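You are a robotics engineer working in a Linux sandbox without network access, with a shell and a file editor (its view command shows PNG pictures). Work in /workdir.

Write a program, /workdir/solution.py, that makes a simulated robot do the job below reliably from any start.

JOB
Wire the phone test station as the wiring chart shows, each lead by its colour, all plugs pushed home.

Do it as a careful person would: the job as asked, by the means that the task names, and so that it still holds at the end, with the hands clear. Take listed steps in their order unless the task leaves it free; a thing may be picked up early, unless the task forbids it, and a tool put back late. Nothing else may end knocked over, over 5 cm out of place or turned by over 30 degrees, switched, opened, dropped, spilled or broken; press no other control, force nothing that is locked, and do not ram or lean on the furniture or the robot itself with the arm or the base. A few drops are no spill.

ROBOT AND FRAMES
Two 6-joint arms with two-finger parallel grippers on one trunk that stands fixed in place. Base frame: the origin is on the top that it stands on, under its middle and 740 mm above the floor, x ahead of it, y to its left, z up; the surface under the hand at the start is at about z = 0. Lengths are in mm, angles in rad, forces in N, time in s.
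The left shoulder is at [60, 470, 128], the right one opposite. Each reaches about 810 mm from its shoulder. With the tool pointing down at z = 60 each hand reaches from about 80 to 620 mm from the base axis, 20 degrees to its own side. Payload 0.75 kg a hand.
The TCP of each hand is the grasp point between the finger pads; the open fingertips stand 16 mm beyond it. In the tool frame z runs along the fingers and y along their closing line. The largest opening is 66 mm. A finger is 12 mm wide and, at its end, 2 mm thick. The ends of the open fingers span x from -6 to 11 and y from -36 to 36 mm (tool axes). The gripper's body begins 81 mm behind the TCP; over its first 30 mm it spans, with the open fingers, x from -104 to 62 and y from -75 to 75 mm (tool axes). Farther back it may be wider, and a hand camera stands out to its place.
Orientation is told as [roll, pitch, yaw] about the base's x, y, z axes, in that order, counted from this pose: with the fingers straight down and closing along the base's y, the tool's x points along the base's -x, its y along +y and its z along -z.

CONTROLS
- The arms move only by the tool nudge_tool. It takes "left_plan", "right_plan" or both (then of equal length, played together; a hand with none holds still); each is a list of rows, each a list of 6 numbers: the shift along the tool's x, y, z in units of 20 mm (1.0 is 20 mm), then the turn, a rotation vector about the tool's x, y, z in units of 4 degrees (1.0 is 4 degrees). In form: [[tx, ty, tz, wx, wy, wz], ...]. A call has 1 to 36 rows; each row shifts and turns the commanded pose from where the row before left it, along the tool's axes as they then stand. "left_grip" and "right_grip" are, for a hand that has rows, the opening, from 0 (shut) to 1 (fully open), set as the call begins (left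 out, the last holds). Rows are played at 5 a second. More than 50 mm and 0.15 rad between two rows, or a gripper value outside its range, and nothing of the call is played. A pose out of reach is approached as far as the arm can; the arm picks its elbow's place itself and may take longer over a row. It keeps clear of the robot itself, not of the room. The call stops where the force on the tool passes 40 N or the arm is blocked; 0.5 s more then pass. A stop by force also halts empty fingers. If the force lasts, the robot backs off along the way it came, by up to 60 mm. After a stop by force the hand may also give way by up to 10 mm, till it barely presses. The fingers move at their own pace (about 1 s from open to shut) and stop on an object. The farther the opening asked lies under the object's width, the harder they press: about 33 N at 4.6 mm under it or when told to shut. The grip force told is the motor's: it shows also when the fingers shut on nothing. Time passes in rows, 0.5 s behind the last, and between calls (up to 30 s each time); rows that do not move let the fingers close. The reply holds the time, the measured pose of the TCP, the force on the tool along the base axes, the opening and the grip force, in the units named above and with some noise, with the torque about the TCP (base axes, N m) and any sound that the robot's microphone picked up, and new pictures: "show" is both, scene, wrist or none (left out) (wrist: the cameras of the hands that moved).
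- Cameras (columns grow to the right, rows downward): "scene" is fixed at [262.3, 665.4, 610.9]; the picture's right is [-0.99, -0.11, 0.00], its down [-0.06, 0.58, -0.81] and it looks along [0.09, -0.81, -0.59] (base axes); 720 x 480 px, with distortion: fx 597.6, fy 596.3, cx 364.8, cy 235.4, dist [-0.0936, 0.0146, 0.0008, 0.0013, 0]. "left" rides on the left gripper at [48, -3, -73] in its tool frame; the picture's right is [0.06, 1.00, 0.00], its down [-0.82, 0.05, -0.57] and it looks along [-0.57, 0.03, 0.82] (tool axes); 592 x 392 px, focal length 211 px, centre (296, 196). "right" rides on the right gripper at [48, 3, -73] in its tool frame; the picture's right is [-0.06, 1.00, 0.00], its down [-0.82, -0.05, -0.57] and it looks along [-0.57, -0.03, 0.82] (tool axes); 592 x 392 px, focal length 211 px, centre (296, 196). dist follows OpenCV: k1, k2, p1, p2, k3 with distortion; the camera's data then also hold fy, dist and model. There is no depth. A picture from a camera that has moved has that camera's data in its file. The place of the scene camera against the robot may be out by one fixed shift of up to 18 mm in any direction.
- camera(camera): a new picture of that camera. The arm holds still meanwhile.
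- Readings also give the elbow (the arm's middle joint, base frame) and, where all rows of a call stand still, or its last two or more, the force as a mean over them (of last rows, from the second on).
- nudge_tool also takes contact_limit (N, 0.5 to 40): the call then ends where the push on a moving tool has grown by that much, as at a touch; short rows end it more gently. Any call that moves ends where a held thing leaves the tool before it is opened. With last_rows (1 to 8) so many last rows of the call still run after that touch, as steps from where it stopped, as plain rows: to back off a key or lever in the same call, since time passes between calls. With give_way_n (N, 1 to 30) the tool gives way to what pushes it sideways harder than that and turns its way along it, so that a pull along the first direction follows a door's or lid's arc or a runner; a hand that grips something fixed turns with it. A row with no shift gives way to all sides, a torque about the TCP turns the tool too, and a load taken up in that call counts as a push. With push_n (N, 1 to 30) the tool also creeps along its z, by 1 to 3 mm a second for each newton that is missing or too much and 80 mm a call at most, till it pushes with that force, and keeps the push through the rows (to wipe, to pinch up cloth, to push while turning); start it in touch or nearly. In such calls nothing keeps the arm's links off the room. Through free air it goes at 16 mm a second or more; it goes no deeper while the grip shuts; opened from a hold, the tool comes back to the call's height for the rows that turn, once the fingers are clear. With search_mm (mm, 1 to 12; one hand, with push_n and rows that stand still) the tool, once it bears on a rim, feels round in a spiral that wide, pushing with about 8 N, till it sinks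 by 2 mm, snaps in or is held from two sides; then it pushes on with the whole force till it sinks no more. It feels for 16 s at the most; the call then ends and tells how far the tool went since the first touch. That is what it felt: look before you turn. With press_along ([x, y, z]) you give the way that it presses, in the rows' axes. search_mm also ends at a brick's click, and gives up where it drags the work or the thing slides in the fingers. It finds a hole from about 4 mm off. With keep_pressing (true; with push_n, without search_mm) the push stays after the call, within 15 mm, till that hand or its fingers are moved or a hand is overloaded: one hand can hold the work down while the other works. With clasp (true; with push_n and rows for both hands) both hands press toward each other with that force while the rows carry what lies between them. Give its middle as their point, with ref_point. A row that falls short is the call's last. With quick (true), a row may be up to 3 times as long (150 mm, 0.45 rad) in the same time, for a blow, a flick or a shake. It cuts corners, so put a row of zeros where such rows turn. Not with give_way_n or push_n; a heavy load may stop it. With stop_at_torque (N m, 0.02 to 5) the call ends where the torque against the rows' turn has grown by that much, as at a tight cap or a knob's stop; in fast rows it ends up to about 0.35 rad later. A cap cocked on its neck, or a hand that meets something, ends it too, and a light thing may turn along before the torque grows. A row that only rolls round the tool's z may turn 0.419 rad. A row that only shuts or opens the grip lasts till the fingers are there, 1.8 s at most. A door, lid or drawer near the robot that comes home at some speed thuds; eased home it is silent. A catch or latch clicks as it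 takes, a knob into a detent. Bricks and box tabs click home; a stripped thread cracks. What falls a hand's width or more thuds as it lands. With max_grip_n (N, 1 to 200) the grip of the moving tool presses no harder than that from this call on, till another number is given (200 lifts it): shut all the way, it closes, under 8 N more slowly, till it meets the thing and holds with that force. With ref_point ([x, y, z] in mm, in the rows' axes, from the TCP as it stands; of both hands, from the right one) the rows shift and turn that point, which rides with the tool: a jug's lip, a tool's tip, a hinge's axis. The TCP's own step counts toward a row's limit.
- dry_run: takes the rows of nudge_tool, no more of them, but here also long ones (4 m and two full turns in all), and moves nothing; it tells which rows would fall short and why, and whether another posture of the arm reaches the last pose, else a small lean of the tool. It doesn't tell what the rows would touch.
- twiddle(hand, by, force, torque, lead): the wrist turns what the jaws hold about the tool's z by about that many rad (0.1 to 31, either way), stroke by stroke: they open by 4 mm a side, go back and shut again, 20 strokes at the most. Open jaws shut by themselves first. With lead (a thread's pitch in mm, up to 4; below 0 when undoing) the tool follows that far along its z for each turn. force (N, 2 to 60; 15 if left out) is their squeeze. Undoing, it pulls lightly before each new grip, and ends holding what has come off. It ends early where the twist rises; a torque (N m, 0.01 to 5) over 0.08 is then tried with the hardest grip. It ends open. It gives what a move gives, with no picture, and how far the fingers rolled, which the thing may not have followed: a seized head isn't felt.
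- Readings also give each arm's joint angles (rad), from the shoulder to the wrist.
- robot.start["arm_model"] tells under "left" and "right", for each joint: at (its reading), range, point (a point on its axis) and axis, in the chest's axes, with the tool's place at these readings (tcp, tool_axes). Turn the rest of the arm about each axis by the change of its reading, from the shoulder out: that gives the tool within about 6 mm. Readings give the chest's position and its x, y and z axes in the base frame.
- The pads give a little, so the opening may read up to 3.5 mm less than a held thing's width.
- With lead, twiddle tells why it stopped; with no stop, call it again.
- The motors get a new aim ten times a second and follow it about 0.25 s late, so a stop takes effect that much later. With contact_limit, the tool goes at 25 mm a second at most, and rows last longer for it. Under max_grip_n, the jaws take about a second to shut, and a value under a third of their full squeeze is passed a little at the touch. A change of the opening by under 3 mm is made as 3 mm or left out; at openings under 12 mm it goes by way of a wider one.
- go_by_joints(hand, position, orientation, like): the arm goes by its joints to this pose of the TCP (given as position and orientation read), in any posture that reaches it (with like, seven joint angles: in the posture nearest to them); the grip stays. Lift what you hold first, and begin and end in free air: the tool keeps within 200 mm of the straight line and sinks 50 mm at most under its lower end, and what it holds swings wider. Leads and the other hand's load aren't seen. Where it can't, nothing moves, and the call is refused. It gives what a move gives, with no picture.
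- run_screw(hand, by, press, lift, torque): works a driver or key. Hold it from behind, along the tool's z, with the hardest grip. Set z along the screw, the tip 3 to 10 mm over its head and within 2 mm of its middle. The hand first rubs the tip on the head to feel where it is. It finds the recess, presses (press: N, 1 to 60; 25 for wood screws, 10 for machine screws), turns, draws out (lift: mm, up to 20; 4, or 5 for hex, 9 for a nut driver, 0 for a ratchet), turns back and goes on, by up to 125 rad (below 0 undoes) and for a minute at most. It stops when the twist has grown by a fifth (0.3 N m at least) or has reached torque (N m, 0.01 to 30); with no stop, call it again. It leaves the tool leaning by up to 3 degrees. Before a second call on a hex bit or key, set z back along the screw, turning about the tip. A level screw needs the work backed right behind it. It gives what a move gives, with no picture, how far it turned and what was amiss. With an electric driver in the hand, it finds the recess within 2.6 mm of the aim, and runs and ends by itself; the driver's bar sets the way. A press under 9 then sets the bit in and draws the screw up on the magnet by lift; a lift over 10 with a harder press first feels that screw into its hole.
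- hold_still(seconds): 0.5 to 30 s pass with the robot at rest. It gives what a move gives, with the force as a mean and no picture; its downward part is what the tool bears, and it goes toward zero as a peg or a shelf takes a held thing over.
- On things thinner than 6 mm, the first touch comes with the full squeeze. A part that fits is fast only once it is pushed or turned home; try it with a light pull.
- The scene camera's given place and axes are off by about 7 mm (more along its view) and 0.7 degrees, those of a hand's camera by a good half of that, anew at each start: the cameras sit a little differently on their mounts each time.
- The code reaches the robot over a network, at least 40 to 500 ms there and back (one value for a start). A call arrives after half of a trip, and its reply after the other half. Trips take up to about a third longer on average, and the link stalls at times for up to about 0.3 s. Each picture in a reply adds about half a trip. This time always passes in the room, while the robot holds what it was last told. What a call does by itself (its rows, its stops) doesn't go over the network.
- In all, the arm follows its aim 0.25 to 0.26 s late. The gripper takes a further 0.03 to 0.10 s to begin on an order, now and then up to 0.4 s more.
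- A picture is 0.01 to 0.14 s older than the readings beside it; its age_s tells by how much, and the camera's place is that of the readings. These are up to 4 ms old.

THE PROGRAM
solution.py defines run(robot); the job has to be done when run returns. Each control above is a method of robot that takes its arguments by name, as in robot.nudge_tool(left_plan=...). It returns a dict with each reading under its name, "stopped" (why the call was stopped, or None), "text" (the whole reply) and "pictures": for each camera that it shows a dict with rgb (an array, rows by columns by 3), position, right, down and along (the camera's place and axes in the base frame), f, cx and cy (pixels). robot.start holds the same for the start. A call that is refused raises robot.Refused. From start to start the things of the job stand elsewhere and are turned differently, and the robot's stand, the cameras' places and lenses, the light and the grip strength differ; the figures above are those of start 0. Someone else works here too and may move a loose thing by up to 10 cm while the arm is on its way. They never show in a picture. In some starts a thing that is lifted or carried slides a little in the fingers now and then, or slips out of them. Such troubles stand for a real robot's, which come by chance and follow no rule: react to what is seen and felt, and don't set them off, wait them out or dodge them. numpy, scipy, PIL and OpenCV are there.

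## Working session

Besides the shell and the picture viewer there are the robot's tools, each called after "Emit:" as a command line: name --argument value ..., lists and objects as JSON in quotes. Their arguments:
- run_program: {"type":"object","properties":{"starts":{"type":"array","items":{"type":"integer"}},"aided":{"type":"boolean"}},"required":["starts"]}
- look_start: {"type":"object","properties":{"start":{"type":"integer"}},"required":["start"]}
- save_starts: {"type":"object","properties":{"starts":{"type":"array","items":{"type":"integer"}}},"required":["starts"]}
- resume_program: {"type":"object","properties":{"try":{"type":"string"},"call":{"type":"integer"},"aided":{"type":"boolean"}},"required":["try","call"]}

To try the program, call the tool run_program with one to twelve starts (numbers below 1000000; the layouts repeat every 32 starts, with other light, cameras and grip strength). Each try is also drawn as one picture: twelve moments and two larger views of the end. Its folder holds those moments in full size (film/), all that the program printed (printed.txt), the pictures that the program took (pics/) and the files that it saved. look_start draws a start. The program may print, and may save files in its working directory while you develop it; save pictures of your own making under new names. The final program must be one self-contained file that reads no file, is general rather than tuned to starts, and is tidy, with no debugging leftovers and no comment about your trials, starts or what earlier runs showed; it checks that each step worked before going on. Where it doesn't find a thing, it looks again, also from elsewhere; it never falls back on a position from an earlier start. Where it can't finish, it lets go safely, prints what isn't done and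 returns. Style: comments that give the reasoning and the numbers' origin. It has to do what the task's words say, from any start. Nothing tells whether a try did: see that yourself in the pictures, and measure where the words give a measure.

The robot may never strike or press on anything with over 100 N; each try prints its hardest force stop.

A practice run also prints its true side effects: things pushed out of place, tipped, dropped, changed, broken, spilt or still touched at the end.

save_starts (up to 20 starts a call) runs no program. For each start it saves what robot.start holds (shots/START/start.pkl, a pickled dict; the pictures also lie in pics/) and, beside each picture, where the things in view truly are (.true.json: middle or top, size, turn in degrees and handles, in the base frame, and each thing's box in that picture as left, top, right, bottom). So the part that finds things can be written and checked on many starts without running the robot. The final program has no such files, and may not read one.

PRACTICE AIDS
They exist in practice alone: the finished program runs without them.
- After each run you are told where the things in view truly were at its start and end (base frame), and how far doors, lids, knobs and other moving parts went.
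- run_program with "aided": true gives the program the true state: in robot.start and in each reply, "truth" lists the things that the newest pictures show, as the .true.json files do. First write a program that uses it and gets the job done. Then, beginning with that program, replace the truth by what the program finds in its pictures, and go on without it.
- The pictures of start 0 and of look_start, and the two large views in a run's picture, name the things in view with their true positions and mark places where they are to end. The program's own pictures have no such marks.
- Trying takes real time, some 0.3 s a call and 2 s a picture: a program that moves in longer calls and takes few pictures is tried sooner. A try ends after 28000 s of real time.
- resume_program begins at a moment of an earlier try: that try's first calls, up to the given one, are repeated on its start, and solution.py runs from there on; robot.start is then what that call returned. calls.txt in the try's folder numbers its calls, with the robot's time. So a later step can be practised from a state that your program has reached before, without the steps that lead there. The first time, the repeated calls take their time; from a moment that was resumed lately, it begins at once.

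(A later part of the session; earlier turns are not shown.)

```bash
cd /workdir && ls && wc -l src/*.py dev.py && cat build.sh && cat src/h_job.py
```

```text
__pycache__
al.py
ba.pk
ba.py
build.sh
camerr.py
cx.py
cx2.py
dev.py
devx.py
dv.py
e1.py
e2.py
ed.py
fe.py
fing.py
fm.py
front9.st
fz.py
hb.py
held_cases.pk
hv.py
ie.py
kin.py
ks.py
lag2.py
lag3.py
lag4.py
lag5.py
lagfit.py
lay.py
lay2.py
lay2.txt
lg.py
meas.py
mkstates.py
mo.py
mont.py
off.py
oor.pk
oor.py
ov.py
ov2.py
p1.py
pics
pk.py
pl.py
ro.py
runs
shots
show.py
sm.py
solution.py
src
src_ctx2
src_ctx3
src_ctx4
src_ctx5
src_run021
src_run022
src_run024
src_run027
src_run028
src_run029
src_run030
src_run031
src_run037
start0
t1.py
t2.py
t3.py
t4.py
t5.py
t6.py
t7.py
t8.py
t9.py
tr.py
tt.py
view
vw.py
x1.py
x10.py
x11.py
x12.py
x2.py
x3.py
x4.py
x5.py
x6.py
x7.py
x8.py
x9.py
xa.py
xb.py
xc.py
xlib.py
   197 src/a_arm.py
   180 src/b_shapes.py
    91 src/c_hand.py
   155 src/d_world.py
   373 src/e_plugs.py
    56 src/f_sockets.py
   161 src/g_rig.py
   841 src/h_job.py
     4 src/z_main.py
    65 dev.py
  2123 total
cd /workdir; cat src/*.py dev.py > solution.py; python3 -c "import solution"


# ---------------------------------------------------------------- the job

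# The wiring chart: each lead's wide and narrow end.
WIRING = {"yellow": ("computer READER", "battery reader LINK"),
          "black": ("computer PHONE", "pink phone"),
          "red": ("meter OUT", "green phone"),
          "blue": ("charger POWER", "meter IN")}
NEIGHBOURS = [("black", "yellow"), ("yellow", "blue"), ("blue", "red")]     # as the leads lie, from the left


class Grip:
    """How a hand takes a lead. `place` is where the fingertips meet the bench, in the frame of
    the plug's foot: beside the body, or else beside the cable."""

    def __init__(self, hand, lean, kind, place=None):
        self.hand, self.lean, self.on_body = hand, lean, place is None
        self.place = along(-10) if self.on_body else place
        self.width = kind.width if self.on_body else CABLE
        self.opening = self.width + 12
        self.slant = 0.0        # how far the hand comes from behind, for each mm that it comes down
        self.shut = None        # the opening once the fingers have hold
        self.shallow = False    # whether they stood on something, and have hold of the plug's top only

    def pose(self, plug, height=0.0):
        """The tool's pose with the fingertips this high over the plug's foot."""
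        axes = tool_axes(0, self.lean)
        tips = np.array([TIP_NEAR, TIP_FAR]) * [1, 0, 1] @ axes.T
        # The near corner is 4 mm behind the middle of the tip's edge.
        origin = -4 - self.slant * max(height - 12, 0) - tips[0, 0], 0, height - tips[:, 2].min()
        return plug.foot @ self.place @ frame(axes, origin)


def outside(zone, y):
    """How far y lies outside a range; below 0 within it."""
    return np.maximum(zone[0] - y, y - zone[1])


def trail_places(plug, trail):
    """Frames along the cable that face the plug, in the frame of its foot."""
    points = apply(invert(plug.foot), trail) * [1, 1, 0]
    return [frame(about_z(np.arctan2(*(ahead - behind)[1::-1])), point)
            for ahead, point, behind in zip(points, points[1:], points[2:])]


class Job(Rig):
    def __init__(self, robot):
        super().__init__(robot)
        self.seen = {}          # (colour, kind): the plug as last seen lying on the bench
        self.mirages = []       # things that were taken for plugs, and weren't
        self.glimpse = None     # the likeliest thing in the last search that wasn't clearly a plug, with its picture
        self.home = {}          # socket: the colour of the plug that is in it
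        self.held = None        # the plug that the busy hand has, in the tool's frame
        self.chance = np.random.default_rng(0)      # so that a second search looks from other places

    def mouth(self, socket):
        return self.world.station @ socket.place

    # ------------------------------------------------------------ finding a plug

    def remember(self, sight, colour):
        """Notes the loose plugs of this colour, and those of leads that haven't been seen whole yet."""
        eye = sight.camera[:3, 3]
        for lead in WIRING:
            seated = [apply(self.mouth(socket), (-12, 0, 0)) for socket in self.home if self.home[socket] == lead]
            if lead != colour and (seated or (lead, WIDE) in self.seen and (lead, NARROW) in self.seen):
                continue
            loose = [SOCKETS[name].kind for name in WIRING[lead] if SOCKETS[name] not in self.home]
            for plug in sight.find(lead, loose[0] if len(loose) == 1 else None)[::-1]:
                ray = (plug.middle - eye) / np.linalg.norm(plug.middle - eye)
                note("      saw", lead, plug.kind.name, plug.middle[:2].round(), round(np.degrees(plug.heading)), round(plug.merit, 2)) if plug.merit > 0.3 else 0
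                if any(np.linalg.norm(np.cross(spot - eye, ray)) < 14 for spot in seated) \
                        or any(other.colour == lead and np.linalg.norm(other.middle - plug.middle) < 12 for other in self.mirages):
                    continue
                if plug.merit > 0.42:
                    self.seen[lead, plug.kind] = plug
                elif lead == colour and plug.merit > (self.glimpse[0].merit if self.glimpse else 0.27):
                    self.glimpse = plug, sight

    def nearer_first(self, spot, favourite=None):
        return sorted(self.hands, key=lambda hand: (hand is not favourite, -spot[1] * hand.sign - 40 * (hand is self.busy)))

    def locate(self, colour, socket, near=None):
        """Looks down on the plug: where it was last seen, or else all over the bench from `near` outward.
        With no such hint it begins at the lead's other plug, or before the socket."""
        key, self.glimpse = (colour, socket.kind), None
        if near is None:
            others = [plug.middle for plug in self.seen.values() if plug.colour == colour]
            near = others[0] if others else self.mouth(socket)[:3, 3] - 110 * X
        spots = lattice(np.arange(self.world.state[0] - 60, 70, -120), self.world.state[1] + np.arange(-400, 351, 125), [0])
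        spots = sorted(spots + np.r_[self.chance.uniform(-25, 25, 2), 0], key=lambda spot: np.linalg.norm((spot - near) * [1.5, 1, 0]))
        spots.insert(0, near)
        for _ in range(len(spots) + 6):
            hint = self.seen.pop(key, None)
            if hint is None and not spots:
                break
            spot = spots.pop(0) if hint is None else hint.middle
            grip = hint and self.direct_grip(hint, socket)
            sight = self.look_down(spot, self.nearer_first(spot, grip and grip.hand))
            if sight:
                note("   look", self.robot.n, self.busy.side, spot[:2].round(), self.world.fit)
                self.remember(sight, colour)
                if key in self.seen and np.linalg.norm((self.seen[key].middle - spot) * [0.6, 1, 0]) < 35:
                    return sight, self.seen.pop(key)
        return None, None

    # ------------------------------------------------------------ choosing a grip

    def can_hold(self, grip, plug, heights=(0, 55)):
        """Whether the hand can come down on the lead; under a phone's edge it has to come at a slant."""
        for grip.slant in (0.0, 0.7):
            if all(self.clear(grip.pose(plug, height), grip.opening) for height in np.linspace(*heights, 5)):
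                return all(self.posture(grip.hand, grip.pose(plug, height)) is not None for height in heights) \
                    and not any(self.brushes(grip, plug, self.mouth(socket)) for socket in self.home)
        return False

    def brushes(self, grip, plug, mouth):
        """Whether the fingers, which widen upward, would meet another plug that is home in this
        mouth, or the stiff first stretch of its cable."""
        if not 15 < np.linalg.norm(mouth[:3, 3] - plug.pose[:3, 3]) < 250:
            return False
        points = apply(mouth, np.vstack([lattice((-2, -12, -24), (-8, 8), [0]), lattice((-33, -42, -50), [0], [-2])]))
        x, y, z = np.vstack([apply(invert(grip.pose(plug, height)), points) for height in (0, 12, 24, 36)]).T
        up = TIP_NEAR[2] - z
        return np.any((up > -4) & (-2 - 0.33 * up < x) & (x < 14 + 0.25 * up) & (np.abs(y) < grip.opening / 2 + 4 + 0.47 * up))

    def direct_grip(self, plug, socket, hands=None):
        """A grip with which one hand can both pick the plug up and push it in. At these leans
        the fingers stay clear of the device's front, and the camera sees the socket."""
        seated = plug.at(self.mouth(socket))
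        for hand in sorted(hands or self.hands, key=lambda hand: -seated.middle[1] * hand.sign):
            for lean in (0.5, 0.6, 0.7, 0.38, 0.25):
                grip = Grip(hand, lean, plug.kind)
                if self.can_hold(grip, plug) and self.can_hold(copy.copy(grip), seated, (0, 40)):
                    return grip
        return None

    def crossed(self, sight, clutter, place, back, front, half):
        """About how many mm2 of other cables lie on or hang over a rectangle of the bench.
        Plugged leads sag from the sockets' height to the bench within some 150 mm."""
        top = np.interp(self.world.state[0] - place[0, 3], (50, 170), (42, 10))
        spots = lattice(np.arange(back, front + 0.1), np.arange(-half, half + 0.1), np.arange(2, top, 4))
        return np.mean(sight.read(clutter, apply(place, spots))) * (front - back) * 2 * half

    def shifting_grip(self, sight, clutter, plug, trail, toward, shun):
        """The grip that other cables hinder least. `shun` are places that failed. One on the cable
        is the last resort, as it twists the lead."""
        options = []
        for place in [None] + trail_places(plug, trail)[1:]:
            grip = Grip(None, 0, plug.kind, place)
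            spot = plug.foot @ grip.place
            if not grip.on_body and sight.cable_near(spot, plug.colour, 2) is None:
                continue
            cost = self.crossed(sight, clutter, spot, -8, 9, grip.opening / 2 + 1.5) \
                + 0.2 * self.crossed(sight, clutter, spot, -14, 14, grip.opening / 2 + 7) \
                + 0.1 * np.linalg.norm(grip.place[:2, 3]) + 150 * sum(np.linalg.norm(spot[:2, 3] - old) < 14 for old in shun)
            options.append((cost + (0 if grip.on_body else 250), place))
        hands = sorted(self.hands, key=lambda hand: -(plug.middle[1] + toward / 2) * hand.sign)
        for cost, place in sorted(options, key=lambda option: option[0]):
            for hand in hands:
                for lean in (0.3, 0.1, 0.5, -0.1, -0.35, -0.6) if place is None else (0.05, 0.25, -0.15, 0.45):
                    grip = Grip(hand, lean, plug.kind, place)
                    if self.can_hold(grip, plug):
                        note("   shift grip", hand.side, lean, grip.place[:2, 3].round(), round(cost, 1), len(trail))
                        return grip
        raise Setback("no hand can take the lead where it lies")

    def free_spot(self, sight, grip, plug, socket, zone):
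        """Where to lay the plug down, clear of cables, so that it can be taken to its socket.
        If this hand can reach that far, its y is within `zone`."""
        mouth = self.mouth(socket)[:3, 3]
        spots = lattice(mouth[0] - np.arange(70, 260, 15), self.world.state[1] + np.arange(-435, 406, 15), (0, -0.4, 0.4, -0.8, 0.8))
        costs = (np.linalg.norm(spots[:, :2] - plug.pose[:2, 3], axis=1) + 50 * np.abs(spots[:, 2])
                 + np.linalg.norm(spots[:, :2] - (mouth - 110 * X)[:2], axis=1)) / 2
        short = outside(zone, spots[:, 1])
        costs += 2 * np.clip(short + 30, 0, 30) + 1e4 * (short > 0)
        for hand in self.hands:
            costs += 3 * np.maximum(225 - np.linalg.norm(spots[:, :2] - hand.points[1, :2], axis=1), 0)
        for other in (SOCKETS[name] for name in WIRING[plug.colour] if name != socket.name):
            apart = spots[:, :2] - self.mouth(other)[:2, 3]
            if other in self.home:
                # The cable is 380 mm long, and needs some of that to bend.
                costs += 1e6 * (np.linalg.norm(apart, axis=1) > 250)
            else:
                # Before that socket the lead's other end is going to hang.
                costs += 150 * (np.abs(apart[:, 1]) < 45)
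        for other in self.seen.values():
            apart = np.linalg.norm(spots[:, :2] - other.middle[:2], axis=1)
            costs += 1e6 * (apart < 38)
            if other.colour == plug.colour:
                # The lead's other plug is dragged about a little as this one is moved.
                costs += 4 * np.maximum(60 - apart, 0)
        spots, costs = spots[costs < 1e6], costs[costs < 1e6]
        places = [plug.at(frame(about_z(heading), (x, y, plug.kind.height / 2))) for x, y, heading in spots]

        def best(costs):
            stopgap = None
            for k in np.argsort(costs):
                if stopgap and costs[k] > 1e4 and outside(zone, stopgap.pose[1, 3]) <= 0:
                    break
                if self.can_hold(copy.copy(grip), places[k]):
                    # The plug won't come to rest quite where it is put.
                    if all(self.direct_grip(places[k].at(shifted(places[k].pose, Y * aside)), socket) for aside in (-15, 15)):
                        return places[k]
                    stopgap = stopgap or places[k]
            if stopgap is None:
                raise Setback("there is no room to lay the plug down")
            return stopgap

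        spot = best(costs)
        if np.linalg.norm(spot.middle - plug.middle) > 60 and not self.held:
            sight = self.look_down(spot.middle, [grip.hand]) or sight
        area = lattice(np.arange(-54, 22, 3), np.arange(-33, 34, 3), [5])
        weights = np.minimum(1, np.exp((14 - np.hypot(area[:, 1], np.maximum(np.abs(area[:, 0] + 12) - 14, 0))) / 8))
        points = np.array([apply(place.pose, area * [1, 1, 0]) for place in places])
        doubt = np.where(np.linalg.norm(points - sight.camera[:3, 3], axis=-1) < 290,
                         0.15 * (1 - sight.read(sight.bench, points)), 0.15)
        return best(costs + 10 * (sight.read(sight.clutter(), points) + doubt) @ weights)

    # ------------------------------------------------------------ picking up and laying down

    def straddle_plug(self, grip, plug):
        """Brings the open fingers low over a plug's body. Gives the plug as it is seen from there."""
        hand = grip.hand

        def confirm(found, least):
            note("   hover", self.robot.n, round(found.merit, 2), gap(plug.pose, found.pose) * [1, 1, 1, 57, 57, 57], self.world.fit)
            # One that hangs in a socket can't have gone far, and a black one hardly shows there.
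            if found.merit < least and plug.on_bench:
                raise Setback("the plug isn't where it was")
            return found if found.merit >= least else plug

        plug = confirm(self.look(hand).from_behind(plug), 0.3)
        if plug.pitch > 0.15:
< truncated lines 347-689 >
... mouth, min(max(force + 2, 19), 29))
                break
            if not -0.6 < tip[0] < nose + 2.5 or np.hypot(*tip[1:]) > 3 or np.hypot(*(tip - entry)[1:]) > 1.7:
                break
            self.push(hand, rest, mouth, force)
        hand.relax()
        note("   press", self.robot.n, hand.heard, self.tip(mouth), hand.force)
        if "snap" in hand.heard:
            return True
        if not -0.6 < loaded[0] < 2.2:
            # The nose met the front early or late. Under this load it should have read 0.5 mm.
            self.farther(hand, np.clip(0.5 - loaded[0], -4, 4))
        for _ in range(2):
            self.go(hand, shifted(self.world.tool(hand), -inward * (14 + max(0, self.tip(mouth)[0]))), pace=6, free=False)
            if self.tip(mouth)[0] < -6:
                return False
        hand.relax()        # the socket holds the plug against a pull
        return True

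    def insert(self, grip, socket):
        """The mouth takes the nose within a millimetre, so it is tried at spots about that far apart.
        A miss may shift the plug in the fingers, so it is sized up each time."""
        self.farther(grip.hand, 0.6 if socket.kind is WIDE else 1.2)    # noses meet the front that much earlier than seen
        for aside in ((0, 0), (0, 0), (0, 1.1), (0, -1.1), self.chance.uniform(-1.8, 1.8, 2)):
            self.size_up(grip, socket)
            mouth = self.mouth(socket) @ shifted(np.eye(4), (0, *aside))
            note("   peck", aside)
            if self.line_up(grip, mouth) and self.press(grip.hand, mouth):
                self.home[socket] = self.held.colour
                self.let_go(grip.hand)
                if "snap" not in grip.hand.heard:
                    self.inspect(socket, doubtful=True)
                return
        raise Setback("the plug doesn't go in")

    def connect(self, colour, socket, zone=(-np.inf, np.inf)):
        """Finds the plug, frees it or passes it to the other hand if need be, and pushes it home.
        Where the socket's y is not within `zone`, the plug is only laid down in the zone."""
        mouth, shun = self.mouth(socket)[:3, 3], []
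        near, parking = None, outside(zone, mouth[1]) > 0
        for _ in range(8):
            if socket in self.home:
                return
            grip = None
            try:
                sight, plug = self.locate(colour, socket, near)
                if plug is None:
                    return self.glimpse and self.stir(*self.glimpse)
                if parking and outside(zone, plug.middle[1]) < 12:
                    self.seen[colour, socket.kind] = plug
                    return
                near, trail = plug.middle, sight.trail(plug)
                clutter = sight.clutter(plug, trail)
                grip = None if parking else self.direct_grip(plug, socket)
                note(self.robot.n, colour, socket.name, plug.middle[:2].round(), round(np.degrees(plug.heading)), "merit", round(plug.merit, 2), "crossed", round(self.crossed(sight, clutter, plug.foot, -plug.kind.length - 3, plug.kind.nose, plug.kind.width / 2 + 7)), grip and (grip.hand.side, grip.lean), "PARK %s" % np.round(zone) if parking else "")
                spot = None
                if not grip or any(np.linalg.norm((plug.foot @ grip.place)[:2, 3] - old) < 14 for old in shun):
                    grip = self.shifting_grip(sight, clutter, plug, trail, np.clip(mouth[1], *zone), shun)
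                    if not grip.on_body:
                        self.drag(sight, clutter, grip, plug)
                        continue
                    spot = self.free_spot(sight, grip, plug, socket, zone)
                    note("   spot", spot.middle[:2].round(), round(np.degrees(spot.heading)))
                    if parking and outside(zone, spot.middle[1]) > max(12, outside(zone, plug.middle[1]) - 25):
                        self.seen[colour, socket.kind] = plug
                        return      # the zone is out of reach
                pull = self.pull_for(sight, clutter, grip, plug)
                note("   pull", round(pull))
                self.take(grip, plug)
                self.lift(grip, pull)
                if spot is None and (grip.shallow or self.askew(grip)):
                    spot = self.free_spot(sight, grip, plug, socket, zone)
                toward = spot.middle if spot else mouth - 100 * X
                if np.isfinite(zone).any() and abs(toward[1] - plug.middle[1]) > 80:
                    self.swing(grip.hand, toward)
                better = spot and not parking and not self.askew(grip) and self.direct_grip(spot, socket, [grip.hand])
                if better:
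                    self.change_lean(grip, better, spot)
                    self.insert(better, socket)
                elif spot:
                    self.lay_down(grip, spot)
                else:
                    self.insert(grip, socket)
            except Setback as setback:
                note("SETBACK", self.robot.n, setback)
                if self.held:
                    near = (self.world.tool(self.busy) @ self.held.pose)[:3, 3]
                elif grip:
                    shun.append((plug.foot @ grip.place)[:2, 3])
                self.recover()
                if grip is None:
                    return      # work on the other plugs may yet bring this one within reach

    # ------------------------------------------------------------ keeping the leads apart

    def loose_ends(self, colour):
        """A lead's plugs that are found lying loose, by their sockets."""
        plugs = {}
        for socket in (SOCKETS[name] for name in WIRING[colour] if SOCKETS[name] not in self.home):
            plug = self.locate(colour, socket)[1]
            if plug:
                self.seen[colour, socket.kind] = plugs[socket] = plug
        return plugs

    def ends(self, colour):
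        """A lead's open sockets. Where both are, the plug that lies farther their way is first,
        so that it doesn't pass over the other and twist the lead."""
        sockets = [SOCKETS[name] for name in WIRING[colour] if SOCKETS[name] not in self.home]
        places = {socket: plug.middle[1] for socket, plug in self.loose_ends(colour).items()} if len(sockets) == 2 else {}
        way = np.sign(sum(self.mouth(socket)[1, 3] - y for socket, y in places.items()))
        return sorted(sockets, key=lambda socket: -way * places[socket] if socket in places else np.inf)

    def sweep(self):
        """Looks over all the leads. Gives their crossings, by the upper and the lower lead."""
        crossings, rows = {}, [70, 170, 270]
        for aside in (135, 0, -135):
            for back in rows:
                spot = np.r_[self.world.state[:2] + (-back, aside), 0]
                sight = self.look_down(spot, self.nearer_first(spot))
                for pair in NEIGHBOURS + [pair[::-1] for pair in NEIGHBOURS] if sight else ():
                    for crossing in sight.crossings(*pair):
                        if crossing[0] < self.world.state[0]:
                            crossings.setdefault(pair, []).append(crossing)
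                if sight:
                    self.remember(sight, None)
            rows.reverse()
        note("sweep", self.robot.n, *[f"{a}/{b} {np.round(spots)[:, :2].tolist()}" for (a, b), spots in crossings.items()])
        return {pair: np.mean(spots, axis=0) for pair, spots in crossings.items()}

    def unlink(self, upper, lower, rear):
        """Parts two loops that are linked: at the front `upper` lies on `lower`, and at `rear` under
        it. Its plug is laid between the other's two, which takes the front crossing away."""
        others = list(self.loose_ends(lower).values())
        plugs = self.loose_ends(upper)
        if len(others) < 2 or len(plugs) < 2:
            return
        between = (others[0].middle + others[1].middle) / 2
        socket = min(plugs, key=lambda socket: abs(plugs[socket].middle[1] - between[1]))
        plug = self.locate(upper, socket, plugs[socket].middle)[1]
        if plug is None:
            return
        axes = about_z(np.angle(sum(np.exp(1j * other.heading) for other in others)))
        front = between + axes[:, 0] * ((rear - between) @ axes[:, 0] + np.linalg.norm(plug.pose[:3, 3] - rear))
        ways = lattice(np.arange(0, 101, 10), (0, -0.4, 0.4, -0.8, 0.8))
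        for back, yaw in sorted(ways, key=lambda way: way[0] + 60 * abs(way[1])):
            spot = plug.at(frame(about_z(yaw) @ axes, (*(front - back * axes[:, 0])[:2], plug.kind.height / 2)))
            for hand, lean in itertools.product(self.nearer_first(spot.middle), (0.3, 0.5, 0.1)):
                grip = Grip(hand, lean, plug.kind)
                if spot.pose[0, 3] < self.world.state[0] - 35 and self.can_hold(grip, spot) and self.can_hold(grip, plug):
                    note(self.robot.n, upper, socket.name, plug.middle[:2].round(), "UNLINK crossed 0", spot.middle[:2].round())
                    self.take(grip, plug)
                    self.lift(grip, 6)
                    return self.lay_down(grip, spot)

    def pass_over(self, upper, lower):
        """Takes both ends of a lead across its neighbour, to the side on which it is to end up, before either
        end of that is moved. Else the two would link, and the one could draw the other's plugs out."""
        ours, theirs = ([self.mouth(SOCKETS[name])[1, 3] for name in WIRING[colour]] for colour in (upper, lower))
        way = np.sign(sum(ours) - sum(theirs))
        limit = max((way * plug.middle[1] + 35 for plug in self.loose_ends(lower).values()), default=-1e3)
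        # Should that lead have been dragged beyond the upper one's sockets, it has to come back over it anyway.
        limit = min(limit, max(way * y for y in ours) + 60)
        note("pass", upper, lower, round(way * limit))
        for socket in self.ends(upper):
            self.connect(upper, socket, sorted((way * limit, way * np.inf)))

    def sort_out(self):
        """The leads lie black, yellow, blue, red from the left, and end up yellow, black, red, blue. Two
        pairs thus change places, and a lead that lies on another has to be the one to move.
        Gives the order in which the leads then lie free to be plugged in."""
        for last in (False, False, True):
            on = self.attempt(self.sweep) or {}
            links = [pair for pair in on if pair[::-1] in on and on[pair][0] > on[pair[::-1]][0]]
            if last or not links:
                break
            for pair in links:
                self.attempt(self.unlink, *pair, on[pair[::-1]])
        # Black or red can only go inward once the other side has made room there.
        if ("black", "yellow") in on:
            passes = [("blue", "red"), ("black", "yellow")]
        elif ("red", "blue") in on:
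            passes = [("yellow", "black"), ("red", "blue")]
        elif ("yellow", "blue") in on:
            passes = [("yellow", "black"), ("blue", "red")]
        elif ("yellow", "black") in on:
            passes = [("blue", "red"), ("yellow", "black")]
        else:
            passes = [("blue", "red"), ("black", "yellow")]
        for upper, lower in passes:
            self.attempt(self.pass_over, upper, lower)
            if upper == "blue":
                # This plug lies where the black lead is going to hang.
                self.attempt(self.connect, "red", SOCKETS["meter OUT"])
        return [colour for pair in passes[::-1] for colour in pair[::-1]]

    # ------------------------------------------------------------ checking the work

    def inspect(self, socket, doubtful=False):
        """Looks whether a plug is home, as work on other leads may have tugged at it. One that
        stands out, or never snapped, is pushed again. Tells whether all was well."""
        plugs, shares = [], []
        for shift in ((0, 0, 0), (-25, 25, 0), (-25, -25, 0)):
            spot = apply(self.mouth(socket), -12 * X)
            sight = self.look_down(spot + shift, self.nearer_first(spot))
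            seated = Plug(self.home[socket], socket.kind, self.mouth(socket))
            plug = sight.in_socket(seated)
            plugs.append(plug.at(invert(seated.pose) @ plug.pose, plug.merit))
            shares.append(sight.share(seated))
            note("inspect", self.robot.n, socket.name, round(plug.merit, 2), round(-plugs[-1].pose[0, 3], 1), round(np.degrees(plug.heading)), sight.share(seated), self.world.fit)
            if plug.merit > 0.65:
                break
        plug = max(plugs, key=lambda plug: plug.merit)
        if plug.merit < 0.4 and any(share is not None and share < 0.6 for share in shares):
            del self.home[socket]
            return False
        # A plug that is home shows its body 0 to 1.3 mm before the mouth.
        if not doubtful and (plug.merit < 0.4 or plug.pose[0, 3] > -1.7 and abs(plug.heading) < 0.09):
            return True
        self.push_again(plug.at(self.mouth(socket) @ plug.pose), socket)
        return False

    def push_again(self, plug, socket):
        """Takes a plug that hangs in its socket, sets it straight and pushes it home."""
        grip = self.direct_grip(plug, socket)
        if grip is None:
            raise Setback("no hand can take the plug in its socket")
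        hand = grip.hand
        self.take(grip, plug)
        self.held = None        # whatever happens, it is to be left in the socket
        mouth = self.mouth(socket)
        straighten = frame(about_z(self.world.state[2] - plug.heading), (0, 0, 0))
        self.go(hand, mouth @ straighten @ invert(mouth) @ self.world.tool(hand), pace=3, free=False)
        rest = hand.aim
        for force in (8, 16, 22, 27):
            self.push(hand, rest, mouth, force)
        hand.relax()
        self.let_go(hand)

    def attempt(self, step, *arguments):
        """Runs a step; after a setback the hand is made safe."""
        try:
            return step(*arguments)
        except (Setback, self.robot.Refused) as setback:
            note("SETBACK", self.robot.n, setback)
            self.recover()
            return False

    def run(self):
        sound = []
        if any(self.attempt(self.survey) for _ in range(2)):
            order = self.sort_out()
            for _ in range(5):
                for colour in order:
                    for socket in self.attempt(self.ends, colour) or []:
                        self.attempt(self.connect, colour, socket)
                sound = [socket for socket in SOCKETS.values() if socket in self.home and self.attempt(self.inspect, socket)]
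                if len(sound) == len(SOCKETS):
                    break
        self.attempt(self.call, None)
        for colour, names in WIRING.items():
            for name in names:
                if SOCKETS[name] not in sound:
                    print(f"Not done: the {colour} lead isn't seen to be home in {name}.")
        print("home", len(self.home), "calls", self.robot.n)  # DEV
```

```bash
cd /workdir && sed -n 218,420p src/h_job.py
```

```text
                         0.15 * (1 - sight.read(sight.bench, points)), 0.15)
        return best(costs + 10 * (sight.read(sight.clutter(), points) + doubt) @ weights)

    # ------------------------------------------------------------ picking up and laying down

    def straddle_plug(self, grip, plug):
        """Brings the open fingers low over a plug's body. Gives the plug as it is seen from there."""
        hand = grip.hand

        def confirm(found, least):
            note("   hover", self.robot.n, round(found.merit, 2), gap(plug.pose, found.pose) * [1, 1, 1, 57, 57, 57], self.world.fit)
            # One that hangs in a socket can't have gone far, and a black one hardly shows there.
            if found.merit < least and plug.on_bench:
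                raise Setback("the plug isn't where it was")
            return found if found.merit >= least else plug

        plug = confirm(self.look(hand).from_behind(plug), 0.3)
        if plug.pitch > 0.15:
            # The hand leans less, so that the plug sits in it as a level one would.
            upright = Grip(hand, max(grip.lean - plug.pitch, min(grip.lean, 0)), plug.kind)
            if self.can_hold(upright, plug):
                grip.lean, grip.slant = upright.lean, upright.slant

        # The fingers go down shut and open low, which pushes aside the cables that hang nearby.
        self.go(hand, *[grip.pose(plug, 52)] * 4, grip=2)
        self.go(hand, grip.pose(plug, 17), pace=12)
        self.check_way(hand)
        hand.play([hand.aim] * 3, grip=grip.opening, show="wrist")
        self.check_way(hand)
        return confirm(self.look(hand).track(plug, 6, 1.0), 0.25)

    def straddle_cable(self, grip, plug):
        """Brings the open fingers over the cable. The camera looks along the plane between them,
        so it tells how far aside the cable is, however high that hangs."""
        for _ in range(4):
            old = plug.foot @ grip.place
            spot = self.look(grip.hand).cable_near(old, plug.colour, 40)
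            if spot is None:
                break
            note("   cable", self.robot.n, gap(old, spot) * [1, 1, 1, 57, 57, 57])
            grip.place = invert(plug.foot) @ spot
            if not self.can_hold(grip, plug):
                break
            self.go(grip.hand, *[grip.pose(plug, 55)] * 4, grip=grip.opening, show="wrist")
            if np.linalg.norm(gap(old, spot)[:2]) < 4:
                return
        raise Setback("the cable isn't where it was")

    def take(self, grip, plug):
        """Shuts the fingers on a lead that lies on the bench or hangs in a socket."""
        hand = grip.hand
        self.travel(hand, grip.pose(plug, 55), pace=40, grip=66, show="wrist")
        if grip.on_body:
            plug = self.straddle_plug(grip, plug)
        else:
            self.straddle_cable(grip, plug)
        self.settle(hand, grip.pose(plug, 12 if grip.on_body else 7), 2.0, pace=12)
        self.check_way(hand)
        self.shut_on(grip, plug)

    def shut_on(self, grip, plug):
        """The fingertips are set on the bench, so that they reach as far down the sides as they can;
        but lightly, or they couldn't slide shut."""
        hand, goal, lying = grip.hand, grip.pose(plug), plug.on_bench
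        self.go(hand, grip.pose(plug, -0.5), pace=4.5, free=False)
        for _ in range(4 * lying):
            high = self.world.tool(hand)[2, 3] - goal[2, 3]
            note("   down", gap(goal, self.world.tool(hand))[:3], hand.force)
            if hand.force[2] > 2.5 or high < -1.5:
                break
            hand.play([shifted(hand.aim, -Z * np.clip(high, 0.7, 2))] * 3)
        if hand.force[2] > 8:
            hand.play([hand.pressing(hand.aim, hand.force * (1 - 5 / hand.force[2]))] * 3)
        hand.play([hand.aim] * 5, grip=0, max_grip_n=200)
        note("   shut", self.robot.n, hand.opening, gap(goal, self.world.tool(hand))[:3], hand.force)
        if grip.on_body and hand.opening < 1:
            self.mirages.append(plug)
        # The opening tells a plug, even one that is tilted or on its side, from a cable, and from a plug with one beside it.
        low, high = (plug.kind.height - 2, plug.kind.width + 1.8) if grip.on_body else (0.05, CABLE + 0.6)
        if hand.halted or not low < hand.opening < high:
            raise Setback(f"the fingers are {hand.opening} mm apart on a thing {grip.width} mm wide")
        grip.shut = hand.opening
        # The pads centre the plug between them. Along them, it sits as far off as the hand has ended.
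        ahead, _, high = plug.foot[:3, :3].T @ gap(goal, self.world.tool(hand))[:3]
        seat = frame(turn(Y * plug.pitch), (-ahead, 0, plug.pose[2, 3] - plug.foot[2, 3] - (max(high, 0) if lying else high)))
        self.held = plug.at(invert(goal) @ plug.foot @ seat) if grip.on_body else None
        grip.shallow = high > 3.5

    def lift(self, grip, pull):
        """Draws the held plug back by `pull`, from under other cables, and lifts it."""
        hand = grip.hand
        here = self.world.tool(hand)
        back, pull = -about_z(heading_of(here))[:, 0], max(pull, 40 * grip.slant)
        while pull > 8 and not self.reaches(hand, 0, shifted(here, pull * back + 10 * Z)):
            pull *= 0.8
        self.go(hand, shifted(here, 4 * Z), shifted(here, pull * back + 12 * Z), shifted(here, pull * back + 55 * Z),
                pace=15, show="wrist")
        self.check_grip(grip)
        self.check_free(grip)

    def drag(self, sight, clutter, grip, plug):
        """Draws a lead back along the bench by its cable, so that its plug comes free. Lifted by
        the cable it would keep the bend, which then lies over and stands the plug on its side."""
        self.take(grip, plug)
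        hand, start, options = grip.hand, plug.foot @ grip.place, []
        here = shifted(self.world.tool(hand), 5 * Z)
        for way, length in lattice((0, -0.5, 0.5, -1, 1), (55, 35)):
            path = start @ frame(about_z(way), (0, 0, 0))
            end = shifted(here, -length * path[:3, 0])
            if self.reaches(hand, grip.opening, end) and self.passable(hand, [here, end]):
                options.append((0.2 * self.crossed(sight, clutter, path, -length - 8, -8, 8) + 20 * abs(way) - length, end))
        if not options:
            raise Setback("there is no room to draw the lead back")
        end = min(options, key=lambda option: option[0])[1]
        note("   drag", gap(here, end)[:2])
        self.go(hand, here, end, pace=8, free=False)
        self.seen[plug.colour, plug.kind] = plug.at(plug.pose @ along(-np.linalg.norm(gap(here, end)[:2])))
        self.let_go(hand)

    def stir(self, plug, sight):
        """Plugs that lie on one another aren't told apart, so one of them is drawn off by its cable."""
        trail = sight.trail(plug)
        clutter = sight.clutter(plug, trail)
        grip = self.shifting_grip(sight, clutter, plug, trail, plug.middle[1], [plug.middle[:2]] * 4)
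        note(self.robot.n, plug.colour, "stir it", plug.middle[:2].round(), "STIR crossed 0")
        if not grip.on_body:
            self.drag(sight, clutter, grip, plug)

    def swing(self, hand, toward):
        """Carries the held end most of the way to a spot as high up as arm and lead allow. The lead
        then unfolds in the air, and doesn't sweep along the leads that it crosses."""
        here, poses = self.world.tool(hand), []
        tethers = [self.mouth(other)[:3, 3] for other in self.home if self.home[other] == self.held.colour]
        for share in (0, 0.4, 0.8):
            spot = here[:2, 3] + share * (toward[:2] - here[:2, 3])
            for z, lean in lattice(np.arange(240, 100, -20), (0.5, 0.8)):
                pose = frame(tool_axes(heading_of(here) * (1 - share), lean), (*spot, z))
                if all(np.linalg.norm(pose[:3, 3] - tether) < 330 for tether in tethers) \
                        and self.reaches(hand, 0, pose) and self.passable(hand, poses + [pose]):
                    poses.append(pose)
                    break
        note("   swing", *[pose[:3, 3].round() for pose in poses])
        if poses:
            self.go(hand, *poses, pace=25)

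    def pull_for(self, sight, clutter, grip, plug):
        """How far to draw a lead back before lifting it: till the nose is out from under other
        cables, but not so far that the fingers drag a plugged lead along and pull it out."""
        kind, spot = plug.kind, plug.foot @ grip.place
        if self.crossed(sight, clutter, plug.foot, -8, kind.nose, kind.width / 2) < 5:
            return 6
        wanted = np.linalg.norm(grip.place[:2, 3]) + kind.nose + 6
        for pull in np.arange(24, wanted, 6):
            if self.crossed(sight, clutter, spot, 6 - pull, 12 - pull, grip.width / 2 + 6) > 6:
                return pull
        return wanted

    def check_way(self, hand):
        """In free air the force reads up to 5 N."""
        if np.linalg.norm(hand.force) > 7:
            raise Setback("something is in the fingers' way")

    def check_grip(self, grip):
        if grip.hand.opening < grip.shut - 2.5:
            raise Setback("the plug has slipped out of the fingers")

    def askew(self, grip):
        """Whether the pads fail to lie flat on the plug's sides. They give by some 0.6 mm."""
        return abs(grip.hand.opening + 0.6 - grip.width) > 0.7

    def check_free(self, grip):
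        """A cable that has come up between the fingers lies on the plug's top."""
        sight, kind = Sight(self.view(grip.hand), self.world.camera(grip.hand), {}), self.held.kind
        top = lattice(np.arange(2 - kind.length, -1), np.arange(1.5, kind.width - 1) - kind.width / 2, [kind.height / 2])
        top = apply(self.world.tool(grip.hand) @ self.held.pose, top)
        top = top[sight.view.sees(sight.pixels(top))]
        share = np.mean(sight.read(np.float32(sight.foreign(self.held.colour)), top)) if len(top) else 0.0
        note("   free", self.robot.n, len(top), round(share, 2))
        if share > 0.2:
            raise Setback("another cable lies on the plug")

    def let_go(self, hand, above=None):
        """Opens the fingers, and rises above where they are or above another pose."""
        self.held = None
        hand.play([hand.aim] * 3, grip=min(hand.opening + 12, 66))
        above = self.world.tool(hand) if above is None else above
        self.go(hand, shifted(above, 45 * Z - 10 * above[:3, 2]), pace=15)

    def resting(self, tool, height):
        """This pose of the tool, moved up or down till the held plug or an opened finger is that high over the bench."""
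        kind = self.held.kind
        points = np.vstack([apply(self.held.pose, np.vstack([kind.nose_corners, *kind.parts])),
                            gripper_points(self.busy.opening + 12)])
        return shifted(tool, Z * (height - apply(tool, points)[:, 2].min()))

    def set_down(self, hand, pose):
        """Goes the last way down in two steps, as something may lie there and the arm is stiff."""
        for height in (7, 0):
            if hand.force[2] < 7:
                self.go(hand, shifted(pose, height * Z), pace=7, free=False)

    def rolls_to_flat(self, grip):
        """Turns about its length, best first, after which a plug that isn't held by its sides will lie flat."""
```

```bash
cd /workdir && sed -n 420,580p src/h_job.py
```

```text
        """Turns about its length, best first, after which a plug that isn't held by its sides will lie flat."""
        hand = grip.hand
        if hand.opening < self.held.kind.height + 1.5:
            # It stands on its side. Tipped by 50 degrees it falls flat, either face up, which is all the same
            # to the sockets. Its cable may resist one of the two ways.
            return np.r_[self.chance.permutation([-0.9, 0.9]), self.chance.permutation([-0.7, 0.7])]
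        # The twist in its cable keeps it tilted. It is turned back a little beyond flat, as the twist is springy.
        sight = Sight(self.view(hand), self.world.camera(hand), {})
        roll = sight.tilt(self.held.at(self.world.tool(hand) @ self.held.pose))
        note("   tilt", self.robot.n, round(np.degrees(roll)))
        return np.clip(-roll * np.array([1.4, 1.0, 0.6]), -0.9, 0.9)

    def come_over(self, grip, spot):
        """Carries the held plug low over a spot, and gives the pose in which it lies there."""
        level = self.resting(grip.pose(spot), 2)
        self.travel(grip.hand, shifted(level, 14 * Z), 85)
        self.check_grip(grip)
        return level

    def change_lean(self, grip, better, spot):
        """Comes to a better grip without letting go, so that the cable can't turn the plug.
        Held lightly, the plug stays flat on the bench while the pads turn on it."""
        hand = grip.hand
        self.set_down(hand, self.come_over(grip, spot))
        plug = self.held.at(self.world.tool(hand) @ self.held.pose).lying(0, 0)
        hand.play([hand.aim] * 4, grip=0, max_grip_n=3)
        note("   lean", self.robot.n, better.lean, hand.opening, hand.reply[hand.side + "_grip_force"])
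        # With the tips just off the bench the plug goes along for the first 0.15 rad.
        beyond = Grip(hand, better.lean + 0.15, plug.kind).pose(plug, 2)
        self.go(hand, *[beyond] * self.reaches(hand, 0, beyond), better.pose(plug, 2), pace=4.5, free=False)
        self.shut_on(better, plug)
        self.lift(better, 6)

    def lay_down(self, grip, spot):
        hand, level = grip.hand, self.come_over(grip, spot)
        goals = [level]
        if self.askew(grip):
            # With less lean the rolled gripper clears the bench.
            rolled = [self.resting(frame(about_z(spot.heading) @ turn(X * roll) @ tool_axes(0, lean), level[:3, 3]), 4)
                      for roll in self.rolls_to_flat(grip) for lean in (grip.lean, min(grip.lean, 0))]
            goals = [pose for pose in rolled if self.reaches(hand, 20, pose) and self.passable(hand, [pose])] + goals
            note("   tip", len(goals))
        self.set_down(hand, goals[0])
        self.seen[spot.colour, spot.kind] = spot
        self.let_go(hand, level if len(goals) > 1 else None)

    def recover(self):
        """Lays down what is held, clear of the station and of other plugs, and lifts the open hand. A plug
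        that has swung in the fingers mustn't be set on its tail, as the cable would keep the kink."""
        hand = self.busy
        try:
            if self.held and hand.opening > 1:
                here = self.world.tool(hand)
                here = shifted(here, -X * np.clip((here @ self.held.pose)[0, 3] + 55 - self.world.state[0], 0, 55))
                asides = [shifted(here, aside * Y) for aside in (0, 45, -45)]
                here = next((pose for pose in asides if self.reaches(hand, 20, pose) and all(
                    np.linalg.norm((pose[:3, 3] - other.middle)[:2]) > 38 for other in self.seen.values())), here)
                self.go(hand, here, self.resting(here, 21), pace=12, free=False)
                self.set_down(hand, self.resting(here, 7))
        except Setback:
            pass
        self.held = None
        try:
            if self.world.tool(hand)[2, 3] < 75 or hand.opening < 20:
                self.let_go(hand)
        except Setback:
            hand.play([shifted(hand.aim, 40 * Z)] * 2)

    # ------------------------------------------------------------ plugging in

    def before(self, mouth, distance):
        """The tool's pose with the held plug's nose this far before a mouth."""
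        return mouth @ along(-self.held.kind.nose - distance) @ invert(self.held.pose)

    def tip(self, mouth):
        """Where the held plug's nose is, in a mouth's frame."""
        return apply(invert(mouth) @ self.world.tool(self.busy) @ self.held.pose, (self.held.kind.nose, 0, 0))

    def farther(self, hand, ahead):
        """Takes the held plug to be that much farther ahead. Pictures leave a doubt mainly along
        the line of sight, so it is moved along that."""
        ray = apply(self.held.pose, self.held.kind.nose * X) - hand.mount[:3, 3]
        self.held.pose = shifted(self.held.pose, ray * ahead / (ray @ self.held.pose[:3, 0]))

    def see_held(self, grip, socket, asides):
        """Sees how the plug sits in the fingers, with the pale bench behind it. Tells whether it could."""
        hand, mouth = grip.hand, self.mouth(socket)[:3, 3]
        poses = [frame(tool_axes(0, lean), (mouth[0] - back, mouth[1] - aside * hand.sign, 60)) for aside in asides
                 for lean, back in ((0.1, 100), (0.25, 115), (0.1, 80), (0.4, 120), (0.4, 80))]
        height = 60 if abs(self.world.tool(hand)[1, 3] - mouth[1]) < 30 else 90
        pose = next((pose for pose in poses if self.reaches(hand, 0, pose) and self.route(hand, pose, height)),
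                    self.before(self.mouth(socket), 30))
        self.travel(hand, pose, height, show="wrist")
        self.check_grip(grip)
        tool = self.world.tool(hand)
        sight = Sight(hand.view(1), self.world.camera(hand), self.world.devices())
        plug = sight.between_pads(self.held.at(tool @ self.held.pose))
        note("   held", self.robot.n, round(plug.merit, 2), gap(np.eye(4), invert(tool @ self.held.pose) @ plug.pose) * [1, 1, 1, 57, 57, 57])
        # Once a plug has swung by over 15 degrees between the pads, its fit can't be trusted.
        if plug.merit < 0.5 or abs(gap(self.held.pose, invert(tool) @ plug.pose)[4]) > 0.26:
            return False
        self.held = plug.at(invert(tool) @ plug.pose)
        return True

    def size_up(self, grip, socket):
        """Sees how the plug sits in the fingers, and then finds the socket. The lead's other plug may
        lie behind the held one and spoil the fit, so that is tried at a second place."""
        hand = grip.hand
        if self.askew(grip) or not any(self.see_held(grip, socket, asides) for asides in ((0, 40, 80), (50, -45, 95))):
            raise Setback("the plug doesn't sit well in the fingers")
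        if not self.reaches(hand, grip.width, self.before(self.mouth(socket), -socket.kind.nose)):
            raise Setback("the plug sits too askew in the fingers")

        for distance in (40, 18) if self.passable(hand, [self.before(self.mouth(socket), 40)]) else (18, 14):
            self.go(hand, self.before(self.mouth(socket), distance), pace=12, show="wrist")
            sight = self.look(hand)
            found = socket.find(sight.view, sight.camera, self.mouth(socket))
            note("   socket", self.robot.n, round(socket.score, 2), self.world.fit, None if found is None else socket.moved)
            if found is not None:
                self.world.pin(hand, sight.view, socket.place[:3, 3], found)

    def line_up(self, grip, mouth):
        """Brings the nose before the mouth. The last stretch is always gone forward, as friction
        makes any small move in which a joint turns back go wrong by a millimetre or two."""
        for _ in range(5):
            self.go(grip.hand, self.before(mouth, 12), self.before(mouth, 3), pace=4)
            note("      nose", self.tip(mouth), grip.hand.force)
            touching = grip.hand.force @ mouth[:3, 0] < -4
            if touching or np.hypot(*self.tip(mouth)[1:]) < 0.8:
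                break
        self.check_grip(grip)
        return touching or np.hypot(*self.tip(mouth)[1:]) < 2

    def push(self, hand, rest, mouth, force):
        """Pushes along the socket's axis; `rest` is the aim at which the tool wouldn't press."""
        hand.play([hand.pressing(rest, mouth[:3, 0] * force * share) for share in (0.85, 0.93, 1, 1)])
        note("      push", force, self.held and self.tip(mouth), hand.force, hand.heard, hand.halted and hand.halted[:60])

    def press(self, hand, mouth):
        """Pushes the plug in, ever harder while the mouth holds its nose from the sides. Tells
        whether it is in; if not, the hand draws back."""
        inward, nose, hand.heard = mouth[:3, 0], self.held.kind.nose, ""
        first = self.tip(mouth)
        touch = shifted(hand.aim, inward * max(0, -0.5 - first[0]))
        hand.play([touch] * 2 + [hand.pressing(touch, inward * force) for force in (1, 2, 3, 4, 5, 6, 6)])
        loaded = entry = self.tip(mouth)
        note("      load", self.robot.n, loaded, hand.force, hand.halted)
        if loaded[0] > -0.6:
            # Pushed round in a circle, a nose that has missed the mouth slides away on the front.
            hand.play([hand.pressing(touch, mouth[:3, :3] @ (6, 3.5 * np.cos(angle), 3.5 * np.sin(angle)))
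                       for angle in np.linspace(0, 2 * np.pi, 13)] + [hand.pressing(touch, 6 * inward)] * 2)
            note("      wiggle", self.tip(mouth), hand.force, hand.halted)
            entry = min(loaded, self.tip(mouth), key=lambda tip: np.hypot(*tip[1:]))
        for force in (9, 13, 17, 21, 25, 29):
            tip = self.tip(mouth)
            rest = shifted(touch, inward * max(0, tip[0] - max(first[0], -0.5)))
            if "snap" in hand.heard:
                # The snap comes up to a millimetre before the end of the way.
                self.push(hand, rest, mouth, min(max(force + 2, 19), 29))
                break
            if not -0.6 < tip[0] < nose + 2.5 or np.hypot(*tip[1:]) > 3 or np.hypot(*(tip - entry)[1:]) > 1.7:
```

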